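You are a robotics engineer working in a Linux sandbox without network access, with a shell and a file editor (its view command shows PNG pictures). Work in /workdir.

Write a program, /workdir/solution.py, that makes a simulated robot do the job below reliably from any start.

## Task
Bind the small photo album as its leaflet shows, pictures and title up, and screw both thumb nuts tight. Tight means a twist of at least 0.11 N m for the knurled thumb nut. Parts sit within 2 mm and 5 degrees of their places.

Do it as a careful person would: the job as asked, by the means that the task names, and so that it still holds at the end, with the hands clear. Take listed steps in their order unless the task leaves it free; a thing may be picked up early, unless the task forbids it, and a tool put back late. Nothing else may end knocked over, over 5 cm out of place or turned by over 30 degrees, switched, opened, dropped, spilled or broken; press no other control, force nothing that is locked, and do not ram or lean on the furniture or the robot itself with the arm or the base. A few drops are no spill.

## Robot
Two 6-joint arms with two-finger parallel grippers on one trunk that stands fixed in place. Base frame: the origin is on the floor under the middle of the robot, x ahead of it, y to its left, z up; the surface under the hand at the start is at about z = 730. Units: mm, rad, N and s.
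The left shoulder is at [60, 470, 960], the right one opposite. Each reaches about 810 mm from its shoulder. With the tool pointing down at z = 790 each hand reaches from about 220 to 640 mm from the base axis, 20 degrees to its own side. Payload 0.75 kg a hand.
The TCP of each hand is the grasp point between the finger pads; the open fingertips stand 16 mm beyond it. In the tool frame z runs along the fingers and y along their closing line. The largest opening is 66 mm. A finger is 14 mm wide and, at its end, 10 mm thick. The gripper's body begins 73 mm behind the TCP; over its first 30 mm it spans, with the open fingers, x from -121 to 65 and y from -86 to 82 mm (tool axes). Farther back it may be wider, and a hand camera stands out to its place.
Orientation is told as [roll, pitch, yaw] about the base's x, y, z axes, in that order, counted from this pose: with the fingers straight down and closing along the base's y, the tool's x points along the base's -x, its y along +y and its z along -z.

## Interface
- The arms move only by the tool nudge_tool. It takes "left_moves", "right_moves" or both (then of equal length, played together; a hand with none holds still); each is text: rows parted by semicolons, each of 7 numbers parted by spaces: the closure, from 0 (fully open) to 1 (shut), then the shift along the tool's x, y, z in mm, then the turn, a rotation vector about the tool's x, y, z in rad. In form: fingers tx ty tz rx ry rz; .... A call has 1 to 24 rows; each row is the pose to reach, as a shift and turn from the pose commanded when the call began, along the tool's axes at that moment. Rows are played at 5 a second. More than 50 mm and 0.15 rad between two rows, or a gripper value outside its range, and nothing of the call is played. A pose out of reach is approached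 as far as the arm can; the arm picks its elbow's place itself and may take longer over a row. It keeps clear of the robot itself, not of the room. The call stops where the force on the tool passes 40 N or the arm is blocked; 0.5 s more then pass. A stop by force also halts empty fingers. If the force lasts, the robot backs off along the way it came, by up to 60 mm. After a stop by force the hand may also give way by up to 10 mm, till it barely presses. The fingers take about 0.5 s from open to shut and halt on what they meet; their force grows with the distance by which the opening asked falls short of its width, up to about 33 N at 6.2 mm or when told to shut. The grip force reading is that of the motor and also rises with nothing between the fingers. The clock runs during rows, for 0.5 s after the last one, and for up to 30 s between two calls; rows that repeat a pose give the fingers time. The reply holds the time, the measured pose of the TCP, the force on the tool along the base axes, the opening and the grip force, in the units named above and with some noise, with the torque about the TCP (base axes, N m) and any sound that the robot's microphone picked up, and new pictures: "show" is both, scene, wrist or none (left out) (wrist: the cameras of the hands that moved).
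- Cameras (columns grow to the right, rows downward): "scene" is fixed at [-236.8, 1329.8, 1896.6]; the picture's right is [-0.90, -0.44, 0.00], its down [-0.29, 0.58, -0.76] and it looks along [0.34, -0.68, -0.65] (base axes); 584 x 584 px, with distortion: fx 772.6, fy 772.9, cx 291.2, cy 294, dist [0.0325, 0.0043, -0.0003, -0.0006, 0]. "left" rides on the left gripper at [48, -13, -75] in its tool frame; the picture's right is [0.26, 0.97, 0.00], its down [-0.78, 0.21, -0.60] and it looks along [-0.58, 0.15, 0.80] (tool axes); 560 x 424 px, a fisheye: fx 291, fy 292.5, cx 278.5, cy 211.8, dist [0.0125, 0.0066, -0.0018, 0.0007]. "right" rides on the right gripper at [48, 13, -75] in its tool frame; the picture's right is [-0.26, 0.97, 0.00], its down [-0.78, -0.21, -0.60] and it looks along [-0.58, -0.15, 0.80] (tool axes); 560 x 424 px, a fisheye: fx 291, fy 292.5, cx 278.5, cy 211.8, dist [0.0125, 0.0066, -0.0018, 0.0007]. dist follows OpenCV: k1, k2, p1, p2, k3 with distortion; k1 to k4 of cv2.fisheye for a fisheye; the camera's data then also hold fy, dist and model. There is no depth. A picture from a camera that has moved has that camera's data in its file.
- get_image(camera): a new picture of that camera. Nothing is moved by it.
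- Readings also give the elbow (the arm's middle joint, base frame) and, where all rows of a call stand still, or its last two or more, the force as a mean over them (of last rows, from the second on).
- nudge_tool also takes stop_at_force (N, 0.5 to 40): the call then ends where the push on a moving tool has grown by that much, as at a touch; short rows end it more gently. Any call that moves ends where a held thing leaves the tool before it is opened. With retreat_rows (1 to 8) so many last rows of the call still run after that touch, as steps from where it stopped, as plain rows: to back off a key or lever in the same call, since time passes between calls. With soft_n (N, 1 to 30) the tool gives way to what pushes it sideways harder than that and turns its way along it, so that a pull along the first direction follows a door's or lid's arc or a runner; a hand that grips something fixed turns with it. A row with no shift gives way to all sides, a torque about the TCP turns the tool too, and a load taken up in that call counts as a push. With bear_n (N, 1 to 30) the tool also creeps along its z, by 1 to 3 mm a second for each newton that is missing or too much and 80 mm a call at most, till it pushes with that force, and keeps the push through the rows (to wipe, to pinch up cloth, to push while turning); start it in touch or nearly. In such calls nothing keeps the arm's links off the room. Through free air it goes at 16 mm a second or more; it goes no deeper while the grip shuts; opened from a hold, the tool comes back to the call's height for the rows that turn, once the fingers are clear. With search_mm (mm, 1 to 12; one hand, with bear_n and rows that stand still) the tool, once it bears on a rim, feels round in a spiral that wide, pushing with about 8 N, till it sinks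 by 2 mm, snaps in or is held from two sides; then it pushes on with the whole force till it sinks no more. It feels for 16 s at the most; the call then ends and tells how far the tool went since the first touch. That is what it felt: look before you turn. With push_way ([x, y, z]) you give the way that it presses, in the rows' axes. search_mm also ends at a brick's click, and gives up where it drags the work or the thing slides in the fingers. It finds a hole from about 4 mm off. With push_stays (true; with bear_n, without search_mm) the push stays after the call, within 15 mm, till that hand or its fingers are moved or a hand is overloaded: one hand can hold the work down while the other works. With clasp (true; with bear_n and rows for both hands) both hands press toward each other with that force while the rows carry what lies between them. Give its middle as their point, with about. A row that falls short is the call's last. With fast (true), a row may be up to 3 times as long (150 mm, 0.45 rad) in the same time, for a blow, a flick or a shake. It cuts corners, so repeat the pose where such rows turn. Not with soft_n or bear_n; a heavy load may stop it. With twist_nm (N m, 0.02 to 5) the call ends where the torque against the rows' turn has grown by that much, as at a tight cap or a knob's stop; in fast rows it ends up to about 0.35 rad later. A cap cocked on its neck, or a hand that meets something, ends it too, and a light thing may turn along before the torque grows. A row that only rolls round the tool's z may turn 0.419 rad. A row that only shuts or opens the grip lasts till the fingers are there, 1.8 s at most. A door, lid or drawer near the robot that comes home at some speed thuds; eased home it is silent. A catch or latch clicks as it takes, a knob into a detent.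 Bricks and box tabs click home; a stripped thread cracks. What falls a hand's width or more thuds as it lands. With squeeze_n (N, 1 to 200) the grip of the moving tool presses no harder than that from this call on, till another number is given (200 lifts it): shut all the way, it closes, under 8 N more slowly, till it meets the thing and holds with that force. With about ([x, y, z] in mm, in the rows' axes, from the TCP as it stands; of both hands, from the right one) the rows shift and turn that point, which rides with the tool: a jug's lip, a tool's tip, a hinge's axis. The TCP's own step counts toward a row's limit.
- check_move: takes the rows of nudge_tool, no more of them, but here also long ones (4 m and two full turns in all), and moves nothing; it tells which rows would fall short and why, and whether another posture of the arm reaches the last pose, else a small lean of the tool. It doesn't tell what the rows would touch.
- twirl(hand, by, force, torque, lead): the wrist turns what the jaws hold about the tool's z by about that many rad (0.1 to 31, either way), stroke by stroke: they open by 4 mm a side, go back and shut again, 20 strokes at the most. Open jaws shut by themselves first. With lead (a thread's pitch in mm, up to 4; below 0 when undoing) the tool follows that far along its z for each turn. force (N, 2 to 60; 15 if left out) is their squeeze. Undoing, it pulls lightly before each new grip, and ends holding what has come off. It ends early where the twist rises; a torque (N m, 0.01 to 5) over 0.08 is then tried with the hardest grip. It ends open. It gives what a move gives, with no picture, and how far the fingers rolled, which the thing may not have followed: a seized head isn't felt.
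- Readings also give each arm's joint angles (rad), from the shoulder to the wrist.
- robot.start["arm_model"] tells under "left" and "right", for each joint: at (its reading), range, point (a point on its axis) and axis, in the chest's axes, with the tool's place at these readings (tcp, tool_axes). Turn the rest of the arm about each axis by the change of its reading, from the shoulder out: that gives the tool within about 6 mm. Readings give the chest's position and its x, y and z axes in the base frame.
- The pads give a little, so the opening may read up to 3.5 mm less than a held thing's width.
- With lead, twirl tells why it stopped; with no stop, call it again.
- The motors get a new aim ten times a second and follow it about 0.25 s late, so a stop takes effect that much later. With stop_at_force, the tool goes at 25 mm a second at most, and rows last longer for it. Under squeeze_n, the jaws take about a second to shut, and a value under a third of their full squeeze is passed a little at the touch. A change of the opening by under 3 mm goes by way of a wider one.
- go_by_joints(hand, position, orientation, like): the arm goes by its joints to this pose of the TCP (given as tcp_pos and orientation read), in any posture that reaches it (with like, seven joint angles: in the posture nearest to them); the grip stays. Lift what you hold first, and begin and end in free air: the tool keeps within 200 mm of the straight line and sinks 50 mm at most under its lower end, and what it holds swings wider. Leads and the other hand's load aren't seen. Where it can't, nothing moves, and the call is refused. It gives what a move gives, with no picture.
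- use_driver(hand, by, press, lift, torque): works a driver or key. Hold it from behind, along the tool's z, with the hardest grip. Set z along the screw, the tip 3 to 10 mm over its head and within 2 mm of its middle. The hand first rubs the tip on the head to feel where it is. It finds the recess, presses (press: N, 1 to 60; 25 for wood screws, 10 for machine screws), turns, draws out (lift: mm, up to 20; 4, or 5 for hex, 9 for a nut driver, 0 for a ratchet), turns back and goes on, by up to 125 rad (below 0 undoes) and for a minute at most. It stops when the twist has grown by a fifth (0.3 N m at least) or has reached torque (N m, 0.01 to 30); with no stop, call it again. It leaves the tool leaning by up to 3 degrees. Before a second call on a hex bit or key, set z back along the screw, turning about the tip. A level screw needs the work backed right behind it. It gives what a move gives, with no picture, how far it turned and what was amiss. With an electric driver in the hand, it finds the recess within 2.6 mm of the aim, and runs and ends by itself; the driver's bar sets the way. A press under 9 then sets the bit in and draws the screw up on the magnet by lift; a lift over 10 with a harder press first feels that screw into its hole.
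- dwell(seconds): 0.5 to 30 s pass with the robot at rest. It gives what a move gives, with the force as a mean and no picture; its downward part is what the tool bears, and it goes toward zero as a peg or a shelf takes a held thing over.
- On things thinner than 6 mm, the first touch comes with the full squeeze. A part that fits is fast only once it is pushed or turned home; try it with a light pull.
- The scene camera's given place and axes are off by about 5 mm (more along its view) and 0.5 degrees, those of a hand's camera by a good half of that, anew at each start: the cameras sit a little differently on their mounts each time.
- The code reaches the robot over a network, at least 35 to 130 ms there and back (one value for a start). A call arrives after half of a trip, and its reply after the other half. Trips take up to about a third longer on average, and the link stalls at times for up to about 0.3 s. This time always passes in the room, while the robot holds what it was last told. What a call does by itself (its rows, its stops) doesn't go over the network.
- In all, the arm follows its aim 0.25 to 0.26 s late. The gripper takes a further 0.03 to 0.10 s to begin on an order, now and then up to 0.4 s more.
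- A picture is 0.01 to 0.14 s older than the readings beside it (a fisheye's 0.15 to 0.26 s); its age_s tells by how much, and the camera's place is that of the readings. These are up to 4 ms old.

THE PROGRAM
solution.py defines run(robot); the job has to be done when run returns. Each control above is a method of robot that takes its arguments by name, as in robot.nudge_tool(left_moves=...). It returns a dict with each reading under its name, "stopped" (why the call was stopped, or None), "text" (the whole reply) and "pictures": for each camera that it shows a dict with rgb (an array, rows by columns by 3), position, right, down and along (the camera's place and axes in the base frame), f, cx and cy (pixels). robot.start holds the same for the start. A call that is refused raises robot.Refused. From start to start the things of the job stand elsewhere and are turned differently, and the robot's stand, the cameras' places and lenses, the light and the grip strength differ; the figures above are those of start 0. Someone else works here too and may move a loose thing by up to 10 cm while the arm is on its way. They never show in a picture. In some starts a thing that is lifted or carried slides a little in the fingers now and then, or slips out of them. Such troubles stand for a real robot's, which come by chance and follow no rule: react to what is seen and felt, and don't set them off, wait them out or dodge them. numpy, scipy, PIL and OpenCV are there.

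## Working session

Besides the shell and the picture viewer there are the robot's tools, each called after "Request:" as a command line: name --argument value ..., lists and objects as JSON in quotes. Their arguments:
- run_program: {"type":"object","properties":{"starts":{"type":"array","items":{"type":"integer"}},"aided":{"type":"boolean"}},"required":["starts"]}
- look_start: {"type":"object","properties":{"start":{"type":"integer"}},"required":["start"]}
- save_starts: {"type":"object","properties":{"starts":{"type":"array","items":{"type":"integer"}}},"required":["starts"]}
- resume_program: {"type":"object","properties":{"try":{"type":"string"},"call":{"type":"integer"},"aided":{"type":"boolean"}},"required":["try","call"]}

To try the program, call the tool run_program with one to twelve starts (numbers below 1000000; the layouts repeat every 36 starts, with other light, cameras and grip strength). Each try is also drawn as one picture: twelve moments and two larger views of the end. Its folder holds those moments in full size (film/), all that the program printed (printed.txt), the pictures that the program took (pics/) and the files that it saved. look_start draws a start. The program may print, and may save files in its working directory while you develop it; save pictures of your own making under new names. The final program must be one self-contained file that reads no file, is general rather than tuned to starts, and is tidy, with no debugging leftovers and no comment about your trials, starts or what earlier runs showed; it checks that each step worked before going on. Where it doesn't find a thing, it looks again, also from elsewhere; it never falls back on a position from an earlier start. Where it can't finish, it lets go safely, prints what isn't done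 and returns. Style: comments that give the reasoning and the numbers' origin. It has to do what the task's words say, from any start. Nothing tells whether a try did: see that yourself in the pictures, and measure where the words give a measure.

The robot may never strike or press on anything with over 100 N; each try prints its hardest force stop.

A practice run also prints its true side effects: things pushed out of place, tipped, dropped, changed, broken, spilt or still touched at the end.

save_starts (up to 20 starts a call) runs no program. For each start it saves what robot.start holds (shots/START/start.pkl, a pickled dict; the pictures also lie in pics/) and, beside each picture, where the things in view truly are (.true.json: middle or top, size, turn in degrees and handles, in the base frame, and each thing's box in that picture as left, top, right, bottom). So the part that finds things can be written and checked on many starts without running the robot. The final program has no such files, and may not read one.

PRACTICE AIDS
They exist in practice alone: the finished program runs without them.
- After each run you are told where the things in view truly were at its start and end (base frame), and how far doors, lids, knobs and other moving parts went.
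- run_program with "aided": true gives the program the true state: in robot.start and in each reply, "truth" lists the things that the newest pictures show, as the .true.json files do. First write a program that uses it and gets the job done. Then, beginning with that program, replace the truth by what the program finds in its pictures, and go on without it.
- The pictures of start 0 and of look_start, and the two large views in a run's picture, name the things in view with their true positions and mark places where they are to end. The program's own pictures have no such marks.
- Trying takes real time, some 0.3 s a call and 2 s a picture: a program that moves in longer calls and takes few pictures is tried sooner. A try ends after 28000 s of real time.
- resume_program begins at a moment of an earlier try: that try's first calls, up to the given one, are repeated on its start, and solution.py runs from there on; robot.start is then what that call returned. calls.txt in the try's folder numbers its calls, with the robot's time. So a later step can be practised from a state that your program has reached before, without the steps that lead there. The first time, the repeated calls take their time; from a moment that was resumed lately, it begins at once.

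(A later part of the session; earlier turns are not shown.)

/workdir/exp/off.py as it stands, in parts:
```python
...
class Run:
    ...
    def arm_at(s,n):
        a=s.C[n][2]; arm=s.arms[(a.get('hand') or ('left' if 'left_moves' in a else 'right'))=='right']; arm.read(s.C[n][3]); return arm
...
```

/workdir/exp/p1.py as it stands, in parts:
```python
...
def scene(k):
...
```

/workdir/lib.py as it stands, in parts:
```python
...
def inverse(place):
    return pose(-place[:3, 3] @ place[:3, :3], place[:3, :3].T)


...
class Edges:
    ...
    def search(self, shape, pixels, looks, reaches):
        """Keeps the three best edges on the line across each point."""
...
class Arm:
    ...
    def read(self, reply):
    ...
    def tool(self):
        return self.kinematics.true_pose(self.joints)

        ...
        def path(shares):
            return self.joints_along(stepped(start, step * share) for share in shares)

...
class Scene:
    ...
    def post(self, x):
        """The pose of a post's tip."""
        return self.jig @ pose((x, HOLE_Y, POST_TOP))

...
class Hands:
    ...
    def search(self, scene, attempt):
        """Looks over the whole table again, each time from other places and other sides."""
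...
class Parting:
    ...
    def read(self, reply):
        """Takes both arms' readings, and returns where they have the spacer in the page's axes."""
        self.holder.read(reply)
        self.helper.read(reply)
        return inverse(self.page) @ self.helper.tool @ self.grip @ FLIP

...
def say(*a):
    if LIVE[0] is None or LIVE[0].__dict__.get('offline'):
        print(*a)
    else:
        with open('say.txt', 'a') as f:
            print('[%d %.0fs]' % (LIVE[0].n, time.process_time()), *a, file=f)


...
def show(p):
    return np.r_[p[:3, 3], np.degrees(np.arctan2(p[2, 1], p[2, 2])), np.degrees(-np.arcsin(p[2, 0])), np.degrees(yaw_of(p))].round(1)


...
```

View /tmp/a.png

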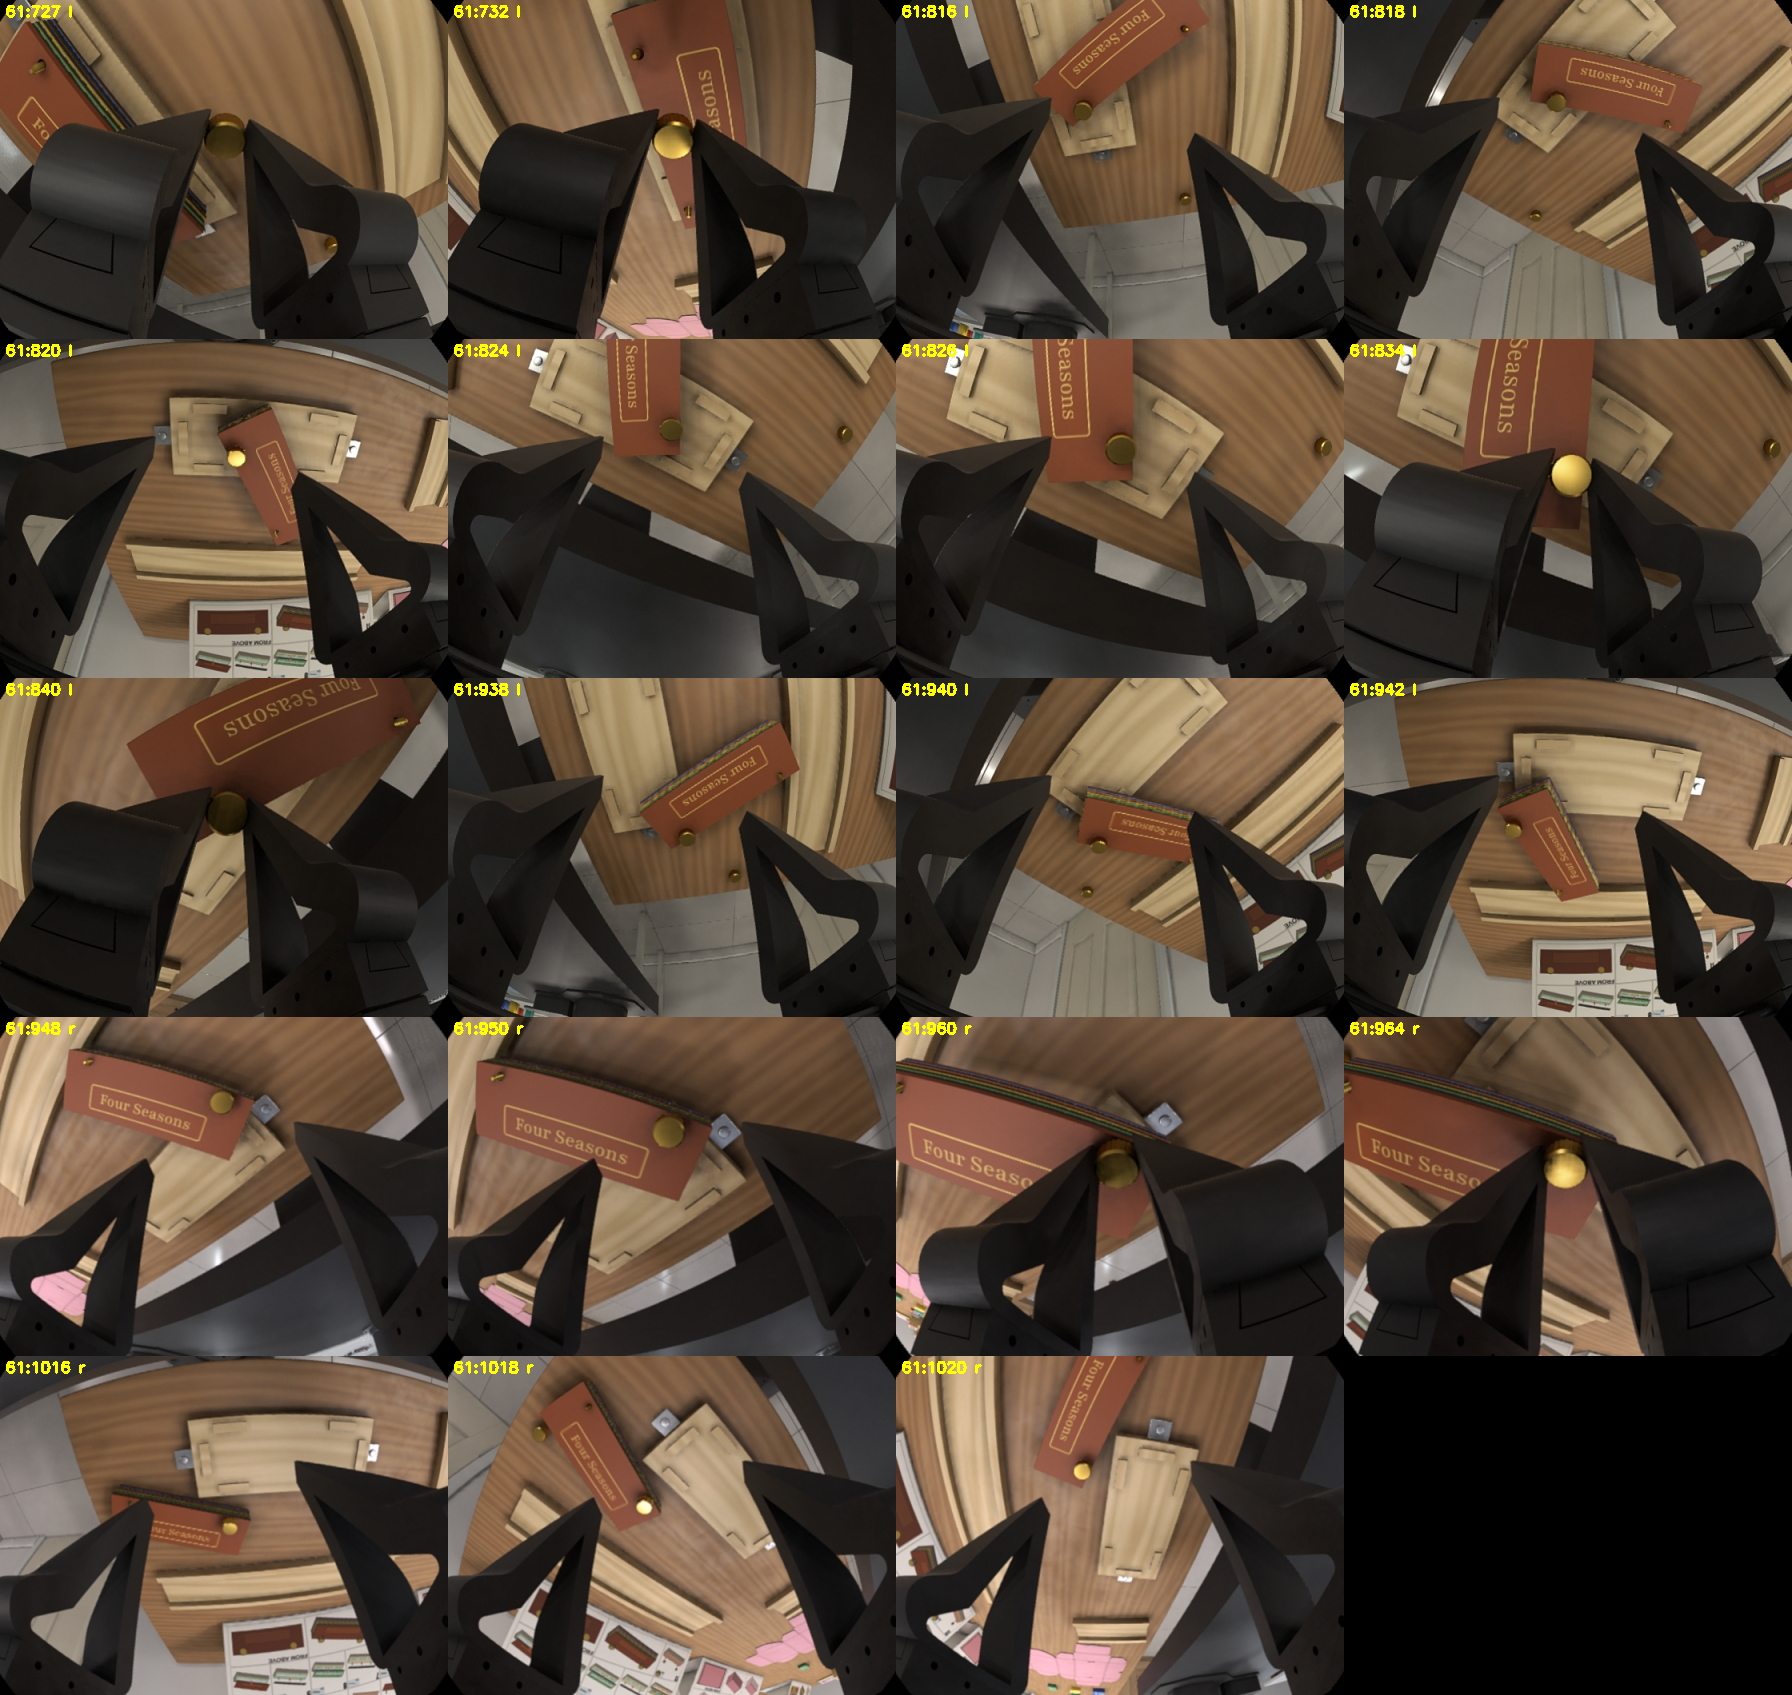

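```bash
cd /workdir; cat > exp/rd.py <<'EOF'
import sys; sys.path.insert(0,'/workdir/exp')
from off import *
R=Run(sys.argv[1]); a,b=map(int,sys.argv[2].split('-'))
for n in range(a,b+1):
    c=R.C[n]; arm=R.arm_at(n); r=c[3]; s=arm.side
    rows=c[2].get(s+'_moves','')
    print(n,c[1][:5],'%.1f'%r['time'],s[0],'rows',rows.count(';')+1,arm.tool[:3,3],'q6 %.2f'%arm.joints[5],'op',arm.opening,'sq',arm.squeeze,'F',np.array(r[s+'_wrist_force']),'Mz',r[s+'_ft_torque'][2],(r['stopped'] or '')[:50],[l for l in r['text'].split('\n') if 'heard' in l] or '')
print(show(R.scene.jig), R.scene.post(60)[:3,3],R.scene.post(-60)[:3,3])
EOF
cd exp; python rd.py 035_start61 745-810; grep -n 'JIG' ../src/d_shapes.py
```

```text
745 nudge 1441.6 l rows 4 [303.5  -9.5 798. ] q6 2.14 op 16.8 sq 25.9 F [-0.7  0.4  2.2] Mz 0.03  
746 nudge 1443.0 l rows 4 [303.4  -9.2 796.3] q6 2.14 op 16.6 sq 25.8 F [-1.5  4.   3.9] Mz -0.04  
747 nudge 1444.4 l rows 4 [303.7  -9.4 796. ] q6 2.14 op 16.6 sq 26.1 F [-1.   3.9  9.4] Mz -0.01  
748 nudge 1445.4 l rows 2 [303.7  -9.2 796.3] q6 2.14 op 16.6 sq 25.7 F [-3.4  6.7 -1.3] Mz 0.03  
749 nudge 1446.8 l rows 3 [303.3  -9.4 796.4] q6 2.14 op 26.6 sq 0.1 F [ 0.9 -3.1 -0.5] Mz 0.01  
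750 nudge 1449.0 l rows 8 [303.2  -8.5 845. ] q6 2.14 op 26.6 sq 0.1 F [-0.8  1.3 -4.3] Mz 0.03  
751 nudge 1450.4 l rows 3 [303.6  -9.5 848.5] q6 2.13 op 65.7 sq 0.1 F [ 3.5 -7.4 -3.6] Mz -0.01  
752 nudge 1452.0 l rows 3 [303.8  -9.6 849.2] q6 2.13 op 26.9 sq 0.1 F [ 1.1 -2.  -4.3] Mz -0.01  
753 nudge 1453.4 l rows 4 [304.3  -9.  874.3] q6 2.13 op 26.9 sq 0.0 F [-0.3  1.6 -4.8] Mz -0.04  
754 nudge 1456.2 l rows 11 [303.7  -8.4 875.3] q6 2.85 op 26.9 sq 0.0 F [  4.2 -10.6  -2.2] Mz -0.06  
755 nudge 1457.6 l rows 4 [304.6  -8.6 825.7] q6 2.85 op 26.9 sq 0.0 F [ 1.4 -3.   3.4] Mz -0.02  
756 nudge 1459.0 l rows 4 [304.   -8.1 810.3] q6 2.85 op 26.9 sq 0.2 F [ 1.6 -2.8  2.9] Mz 0.04  
757 nudge 1460.6 l rows 5 [302.8  -8.  797.1] q6 2.85 op 26.9 sq 0.1 F [ 2.2 -2.4  3.8] Mz 0.04  
758 nudge 1462.0 l rows 4 [301.9  -7.5 793.8] q6 2.85 op 26.9 sq 0.1 F [-3.4  5.7  1.9] Mz 0.04  
759 nudge 1463.4 l rows 4 [302.9  -8.2 793.7] q6 2.84 op 26.9 sq 0.0 F [-1.1  4.4  2.7] Mz 0.05  
760 nudge 1464.8 l rows 4 [304.6  -7.3 793.3] q6 2.85 op 26.9 sq 0.0 F [-0.5  2.2  1.9] Mz 0.01  
761 nudge 1466.2 l rows 4 [303.7  -8.7 792.6] q6 2.84 op 26.9 sq 0.1 F [ 1.9 -4.1  1.8] Mz -0.02  
762 nudge 1467.6 l rows 4 [303.9  -7.6 792.4] q6 2.84 op 26.9 sq 0.0 F [ 1.1 -3.9  2. ] Mz 0.03  
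763 nudge 1468.6 l rows 2 [303.6  -7.8 792.4] q6 2.85 op 26.9 sq 0.1 F [ 1.9 -3.8 -0.4] Mz -0.02  
764 nudge 1469.9 l rows 3 [303.6  -7.6 792.6] q6 2.85 op 16.6 sq 25.5 F [-2.5  5.7 -0.7] Mz 0.04  
765 nudge 1471.3 l rows 4 [303.6  -7.7 792.2] q6 2.85 op 16.6 sq 25.5 F [-1.3  1.1  5.1] Mz -0.03  
766 nudge 1474.5 l rows 13 [303.8  -8.5 791.7] q6 0.01 op 16.6 sq 25.6 F [-2.7  4.4  3.3] Mz 0.02  
767 nudge 1478.0 l rows 14 [303.2  -8.  791. ] q6 -2.84 op 16.6 sq 25.9 F [-0.7  0.9  6.8] Mz 0.06  
768 nudge 1478.9 l rows 2 [303.2  -7.8 791.3] q6 -2.84 op 16.6 sq 26.1 F [-2.3  4.9  0.4] Mz 0.0  
769 nudge 1480.3 l rows 3 [302.9  -8.2 791.5] q6 -2.84 op 26.5 sq 0.0 F [-0.5  1.2  0. ] Mz 0.0  
770 nudge 1482.3 l rows 7 [303.4  -9.1 792.2] q6 -0.20 op 26.5 sq 0.0 F [ 2.3 -4.4  0.1] Mz -0.03  
771 nudge 1484.3 l rows 7 [303.5  -8.7 792.3] q6 2.46 op 26.5 sq 0.0 F [-2.8  6.9 -1.3] Mz 0.02  
772 nudge 1485.3 l rows 2 [303.2  -8.9 792.4] q6 2.85 op 26.5 sq 0.0 F [ 3.1 -3.6 -0.2] Mz -0.02  
773 nudge 1486.7 l rows 4 [304.5  -7.8 792.4] q6 2.85 op 26.5 sq 0.1 F [-0.4  0.1 -0.4] Mz 0.02  
774 nudge 1487.7 l rows 2 [304.5  -7.5 792.9] q6 2.85 op 26.5 sq 0.0 F [-3.   6.4 -0.9] Mz 0.01  
775 nudge 1489.1 l rows 3 [304.1  -7.8 793.2] q6 2.85 op 17.2 sq 26.0 F [-1.2  1.8  0.5] Mz -0.02  
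776 nudge 1493.5 l rows 13 [304.3  -8.6 793.4] q6 0.01 op 17.0 sq 26.5 F [-5.7 10.2  0.2] Mz 0.05  
777 nudge 1496.9 l rows 14 [303.5  -8.1 792.4] q6 -2.85 op 17.0 sq 26.1 F [-3.1  7.9  0.6] Mz 0.02  
778 nudge 1497.9 l rows 2 [303.5  -8.1 792.5] q6 -2.85 op 17.0 sq 25.8 F [ 0.8 -1.2  0.2] Mz 0.04  
779 nudge 1499.3 l rows 3 [303.6  -8.1 792.6] q6 -2.85 op 27.1 sq 0.1 F [-0.2  0.1 -0.2] Mz 0.03  
780 nudge 1501.3 l rows 7 [304.   -8.6 792.8] q6 -0.20 op 27.1 sq 0.0 F [ 0.   2.6 -0.5] Mz -0.04  
781 nudge 1503.2 l rows 7 [304.1  -9.  793.4] q6 2.46 op 27.1 sq 0.0 F [ 1.9 -2.8 -0.7] Mz 0.02  
782 nudge 1504.2 l rows 2 [304.1  -9.2 793.5] q6 2.84 op 27.1 sq 0.0 F [-0.1  0.1 -0.9] Mz -0.07  
783 nudge 1505.6 l rows 4 [303.4  -7.3 793.6] q6 2.85 op 27.1 sq 0.0 F [ 1.1  0.1 -1.1] Mz -0.02  
784 nudge 1506.6 l rows 2 [303.2  -6.8 793.7] q6 2.85 op 27.1 sq 0.1 F [-3.4  6.5 -1.7] Mz 0.0  
785 nudge 1508.0 l rows 3 [303.5  -7.  794.6] q6 2.84 op 17.2 sq 26.3 F [-0.7  2.2 -0.5] Mz -0.01  
786 nudge 1512.0 l rows 13 [303.6  -8.4 795.4] q6 0.01 op 17.2 sq 26.0 F [ 1.7 -3.9  0.6] Mz 0.01  
787 nudge 1515.4 l rows 14 [303.5  -8.2 795.2] q6 -2.84 op 17.2 sq 25.6 F [ 1.3 -3.3  0. ] Mz 0.04  
788 nudge 1516.4 l rows 2 [303.3  -8.  795.2] q6 -2.84 op 17.2 sq 25.9 F [-3.   6.7 -0.5] Mz 0.0  
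789 nudge 1518.0 l rows 3 [302.8  -8.4 795.3] q6 -2.84 op 26.8 sq 0.0 F [ 2.3 -4.2 -0.9] Mz -0.01  
790 nudge 1520.0 l rows 7 [303.6  -9.2 795.7] q6 -0.20 op 26.8 sq 0.0 F [-0.3  1.1 -0.4] Mz 0.02  
791 nudge 1522.0 l rows 7 [303.8  -9.  795.7] q6 2.46 op 26.8 sq 0.0 F [ 0.3  1.  -1.1] Mz 0.02  
792 nudge 1523.0 l rows 2 [303.5  -9.  795.8] q6 2.85 op 26.8 sq 0.0 F [-0.7  1.1 -1.5] Mz 0.01  
793 nudge 1524.4 l rows 4 [302.7  -7.2 791.7] q6 2.85 op 26.8 sq 0.1 F [-5.7  9.3  0.5] Mz 0.03  
794 nudge 1525.8 l rows 4 [303.   -7.1 790.9] q6 2.85 op 26.8 sq 0.1 F [-1.4  4.2  1. ] Mz 0.01  
795 nudge 1527.1 l rows 4 [304.5  -9.7 790.8] q6 2.85 op 26.8 sq 0.1 F [ 0.7 -0.2  3.3] Mz 0.03  
796 nudge 1528.5 l rows 4 [303.4  -7.2 790.8] q6 2.85 op 26.8 sq 0.1 F [-0.6  0.3  1.1] Mz 0.02  
797 nudge 1529.5 l rows 2 [302.2  -7.3 791. ] q6 2.85 op 26.8 sq 0.1 F [-2.8  6.3 -0.7] Mz -0.02  
798 nudge 1530.9 l rows 3 [301.9  -7.7 791.1] q6 2.85 op 16.4 sq 25.6 F [-1.2  1.2 -0.3] Mz -0.02  
799 nudge 1536.6 l rows 13 [303.7  -9.5 792.4] q6 0.01 op 16.3 sq 26.3 F [ 1.  -4.3 -0.1] Mz 0.04  
800 nudge 1540.0 l rows 14 [303.1  -8.2 792.2] q6 -2.85 op 16.3 sq 25.9 F [ 1.8 -4.2  0.3] Mz 0.01  
801 nudge 1541.0 l rows 2 [303.1  -8.2 792.2] q6 -2.85 op 16.3 sq 26.3 F [-1.5  3.8 -1.1] Mz 0.03  
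802 nudge 1542.4 l rows 3 [303.5  -8.1 793.1] q6 -2.85 op 27.3 sq 0.0 F [-2.2  6.3 -1.2] Mz 0.01  
803 nudge 1544.4 l rows 7 [303.  -10.1 794.8] q6 -0.20 op 27.4 sq 0.1 F [-1.8  3.7 -0.8] Mz 0.0  
804 nudge 1546.4 l rows 7 [303.1 -10.4 794.9] q6 2.45 op 27.4 sq 0.0 F [-0.5  1.9 -0.2] Mz -0.03  
805 nudge 1547.4 l rows 2 [303.5 -10.2 794.9] q6 2.85 op 27.4 sq 0.1 F [ 3.  -6.1  0.4] Mz -0.03  
806 nudge 1548.7 l rows 4 [302.4  -8.5 790.2] q6 2.85 op 27.4 sq 0.0 F [-4.   8.1  1.6] Mz 0.04  
807 nudge 1550.1 l rows 4 [302.7  -8.  788.8] q6 2.85 op 27.4 sq 0.1 F [-0.4  0.5  1.4] Mz 0.06  
808 nudge 1551.1 l rows 2 [302.5  -8.2 788.9] q6 2.85 op 27.4 sq 0.2 F [ 3.1 -6.6  0.6] Mz 0.01  
809 nudge 1552.5 l rows 3 [302.2  -8.5 788.8] q6 2.85 op 0.0 sq 18.3 F [ 2.5 -5.2  0. ] Mz -0.04  
810 go_by 1553.3 l rows 1 [302.2  -8.5 788.8] q6 2.85 op 0.0 sq 17.8 F [ 4.  -8.1 -1.9] Mz -0.04  
[282.   52.  744.    0.   -0.  -89.6] [303.9  -7.8 780. ] [303.  112.2 780. ]
5:TABLE, JIG_TOP = 730.0, 744.0
138:JIG = [(210, 92, 14, (0, 0))] + [piece for a in (-1, 1) for piece in (
141:    (5, 5, JIG_TOP - TABLE + POST_TOP, (a * HOLE_X, HOLE_Y)))]
```

View /workdir/runs/035_start61/film.png

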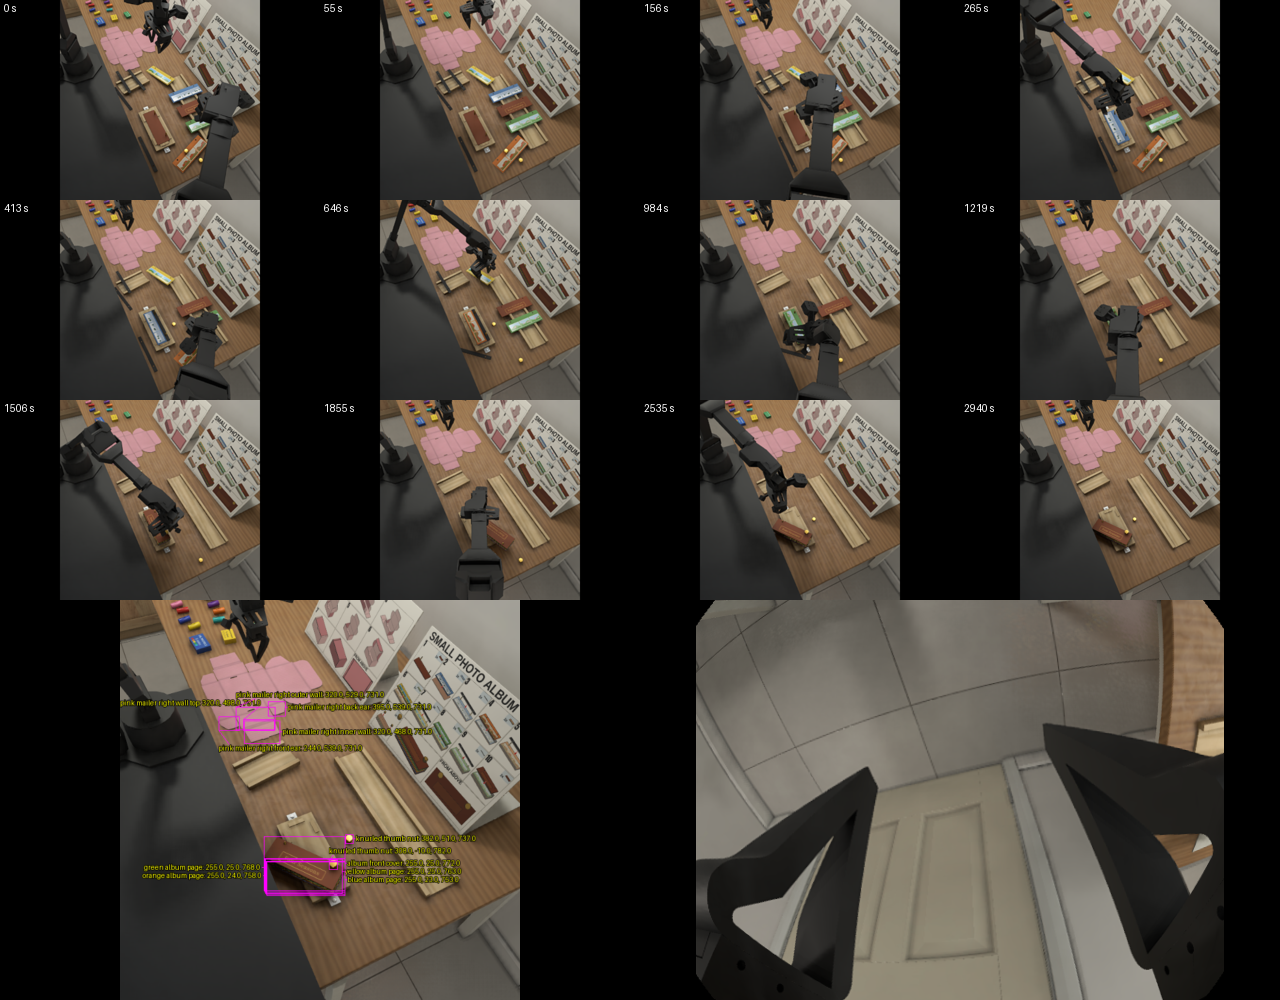

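```bash
cd /workdir; sed -n 130,147p src/d_shapes.py; python - <<'EOF'
import glob,re,numpy as np
D=[]
for f in glob.glob('runs/03[45]_start*/say.txt')+glob.glob('runs/029_start*/say.txt'):
    for l in open(f):
        m=re.search(r'(\d+) (free|STOP) \[(.*?)\] \[(.*?)\]',l)
        if m: D.append([int(m[1]),m[2]=='STOP',*map(float,m[3].split()),*map(float,m[4].split())])
D=np.array(D); np.set_printoptions(precision=2,suppress=True)
for name,k in (('pressed',(D[:,0]%8==0)&(D[:,1]==0)),('unpressed',(D[:,0]%8!=0)&(D[:,1]==0)),('stop',D[:,1]==1)):
    d=D[k]; print(name,len(d),'dz',np.percentile(d[:,7]-d[:,4],[1,10,50,90,99]),'z after',np.percentile(d[:,7],[1,10,50,90,99]),'lat',np.percentile(np.hypot(d[:,5],d[:,6]),[50,90,99]))
EOF
cd exp; python - <<'EOF'
from off import *
R=Run('035_start352')
for n in range(402,415):
    c=R.C[n]; r=c[3]
    for a in R.arms: a.read(r)
    l,rr=R.arms
    print(n,[k for k in c[2] if 'moves' in k],'L',l.tool[:3,3],l.opening,np.array(r['left_wrist_force']),'R',rr.tool[:3,3],rr.opening,np.array(r['right_wrist_force']), 'rel',show(inverse(l.tool)@rr.tool))
print(R.C[411][3]['text'][-300:])
R=Run('035_start348'); print(R.C[882][3]['text']); a=R.arm_at(882); print(show(a.tool),a.joints)
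EOF
```

```text
                      board_outline(LEAF_WIDTH, leaf.thickness) + holes(HOLE_Y, leaf.thickness))
          for leaf in [*PAGES, FRONT_COVER]}

# The leaflet's order, from the back cover up.
LEAVES = [shape for page in PAGES for shape in (page, SPACER_STRIP)] + [FRONT_COVER]

# The wooden fixtures, as level patches: length, width, height above the table and middle.
REST_WIDTH, REST_LENGTHS, REST_BOARD, RAIL_HEIGHT = 92.0, (430.0, 156.0), 6.0, 16.0
JIG = [(210, 92, 14, (0, 0))] + [piece for a in (-1, 1) for piece in (
    (35, 10, 19, (a * 62.5, 34.5)), (35, 10, 19, (a * 62.5, -34.5)),    # blocks beside the cover
    (10, 40, 19, (a * 90, 0)), (24, 26, 16, (a * 117, 0)),              # end block and bracket
    (5, 5, JIG_TOP - TABLE + POST_TOP, (a * HOLE_X, HOLE_Y)))]


def rest_patches(length):
    """A rest is a board with a rail along each side."""
    rails = [(length, 12, RAIL_HEIGHT, (0, y)) for y in (-40, 40)]
    return [(length, REST_WIDTH, REST_BOARD, (0, 0))] + rails
pressed 57 dz [-3.44 -1.63 -1.15 -0.89 -0.4 ] z after [-5.95 -4.23 -1.87  0.09  0.62] lat [0.63 1.24 2.66]
unpressed 306 dz [-0.97 -0.29  0.3   0.99  2.19] z after [-3.32 -1.69  0.21  1.67  3.45] lat [0.86 1.59 2.19]
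stop 124 dz [-2.9  -0.2   0.09  0.55  1.43] z after [-3.98 -2.41 -0.05  1.29  2.98] lat [0.9  1.82 6.09]
402 ['right_moves'] L [ 365.7  172.7 1011.2] 56.9 [0.5 0.2 0.9] R [343.   66.  933.3] 38.1 [-4.5 -7.9  2.3] rel [ -29.    68.5  111.4 -175.5    3.3   38.7]
403 ['right_moves'] L [ 365.6  172.7 1011.1] 56.9 [-0.8  0.2  0.5] R [343.   66.3 933.4] 38.1 [-4.9 -5.7  3.6] rel [ -28.9   68.3  111.1 -175.6    3.3   38.7]
404 ['right_moves'] L [ 365.5  172.7 1011. ] 56.9 [-0.3  0.5  1.5] R [343.1  66.5 933.5] 38.1 [-3.6 -5.8  3.1] rel [ -29.1   67.9  110.9 -175.6    3.2   38.8]
405 ['right_moves'] L [ 365.2  172.6 1010.8] 56.9 [-0.8  0.   0.3] R [342.5 132.9 933. ] 38.1 [-4.8 -9.3  2.4] rel [ -35.8   69.6   44.9 -175.6    3.3   38.5]
406 ['right_moves'] L [ 365.1  172.6 1010.7] 56.9 [-0.7  0.3  2.1] R [343.4 156.  934. ] 38.1 [-6.4 -9.7  3.2] rel [ -38.    68.5   21.9 -175.5    3.5   38.5]
407 ['right_moves'] L [ 365.1  172.6 1010.6] 56.9 [-0.8  0.3  0.4] R [343.3 156.2 933.8] 38.1 [-0.6  0.4 -0.9] rel [ -38.    68.7   21.7 -175.4    3.5   38.4]
408 ['right_moves'] L [ 365.6  172.3 1011.6] 56.9 [-1.6  1.1  1.3] R [342.7 156.2 932.5] 13.6 [-0.9 -0.6  0.6] rel [ -39.3   71.    21.2 -175.3    3.4   38.7]
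409 ['left_moves'] L [ 365.5  172.2 1011.1] 66.0 [1.4 0.1 0.7] R [342.9 156.1 932.7] 13.6 [-0.5  0.6 -0.1] rel [ -38.9   70.5   21.3 -175.3    3.5   38.6]
410 ['left_moves'] L [ 365.1  183.7 1011.5] 66.0 [ 6.8 -4.1 -3. ] R [343.  156.1 932.9] 13.5 [-0.5  1.2 -0.3] rel [ -38.3   69.9   32.8 -175.2    3.4   38.8]
411 ['left_moves'] L [388.2 187.9 985. ] 66.0 [-7.2  1.2  1.9] R [343.  155.9 933.2] 13.5 [0.1 1.7 0.6] rel [  -5.3   68.3   32.6 -178.8   -0.1   38.5]
412 ['left_moves'] L [388.4 165.2 984.8] 66.0 [-7.1  4.8  1.6] R [346.  154.5 933.4] 13.5 [1.  0.9 0. ] rel [  -7.7   66.1   11.  -179.     0.6   38.9]
413 ['left_moves'] L [388.3 165.1 984.7] 66.0 [ 2.   0.  -0.7] R [346.1 154.4 933.4] 13.5 [0.5 0.4 0.3] rel [  -7.8   65.8   11.1 -178.9    0.5   38.9]
414 ['left_moves'] L [386.4 164.5 983.2] 36.9 [ 1.6 -0.8 -0.4] R [348.  154.2 935.8] 13.5 [ 1.7  1.2 -1.2] rel [  -7.5   60.3   11.3 -178.7    0.3   38.7]
: 13.5
right_gripper_force: 32.7
right_joint angles: [0.983, 0.88, 0.0, 1.311, 2.269, 0.853, -0.815]
right_elbow: [206.0, -245.9, 1105.1]
left joints allow a turn about the tool's z of: [2.967, -2.967]
chest position: [-0.0, 0.1, 960.0]
chest axes: [[1.0, 0.0, 0.0], [0.0, 1.0, 0.0], [0.0, 0.0, 1.0]]
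time: 2512.9
left_tcp_pos: [322.7, 496.9, 980.6]
left_orientation: [-0.028, 0.019, 0.021]
left_wrist_force: [3.4, 0.8, -1.2]
left_ft_torque: [0.0, 0.04, 0.0]
left_gripper_width: 66.0
left_gripper_force: 0.2
left_joint angles: [-0.12, -0.258, 0.0, 2.117, 0.026, 1.306, -0.108]
left_elbow: [44.2, 469.6, 1266.1]
right_tcp_pos: [280.6, -53.0, 784.3]
right_orientation: [-0.058, -0.66, -0.777]
right_wrist_force: [2.1, 4.5, 5.0]
right_ft_torque: [-0.15, 0.42, -0.21]
right_gripper_width: 27.2
right_gripper_force: 0.0
right_joint angles: [1.3, 0.911, 0.0, 1.204, -0.536, 1.459, 2.276]
right_elbow: [132.7, -205.8, 1095.6]
right hand out of reach, approached as far as the arm can: row 3 (row 3: the arm would meet the robot's body; short by 5.0 mm and 0.0 rad)
right joints allow a turn about the tool's z of: [0.0, -1.396]
chest position: [-0.0, -0.1, 959.9]
chest axes: [[1.0, 0.0, 0.0], [0.0, 1.0, 0.0], [0.0, 0.0, 1.0]]
[284.7 -42.4 790.1 179.5  39.9 135.9] [ 1.3  0.9  1.2 -0.5  1.5  2.3]
```

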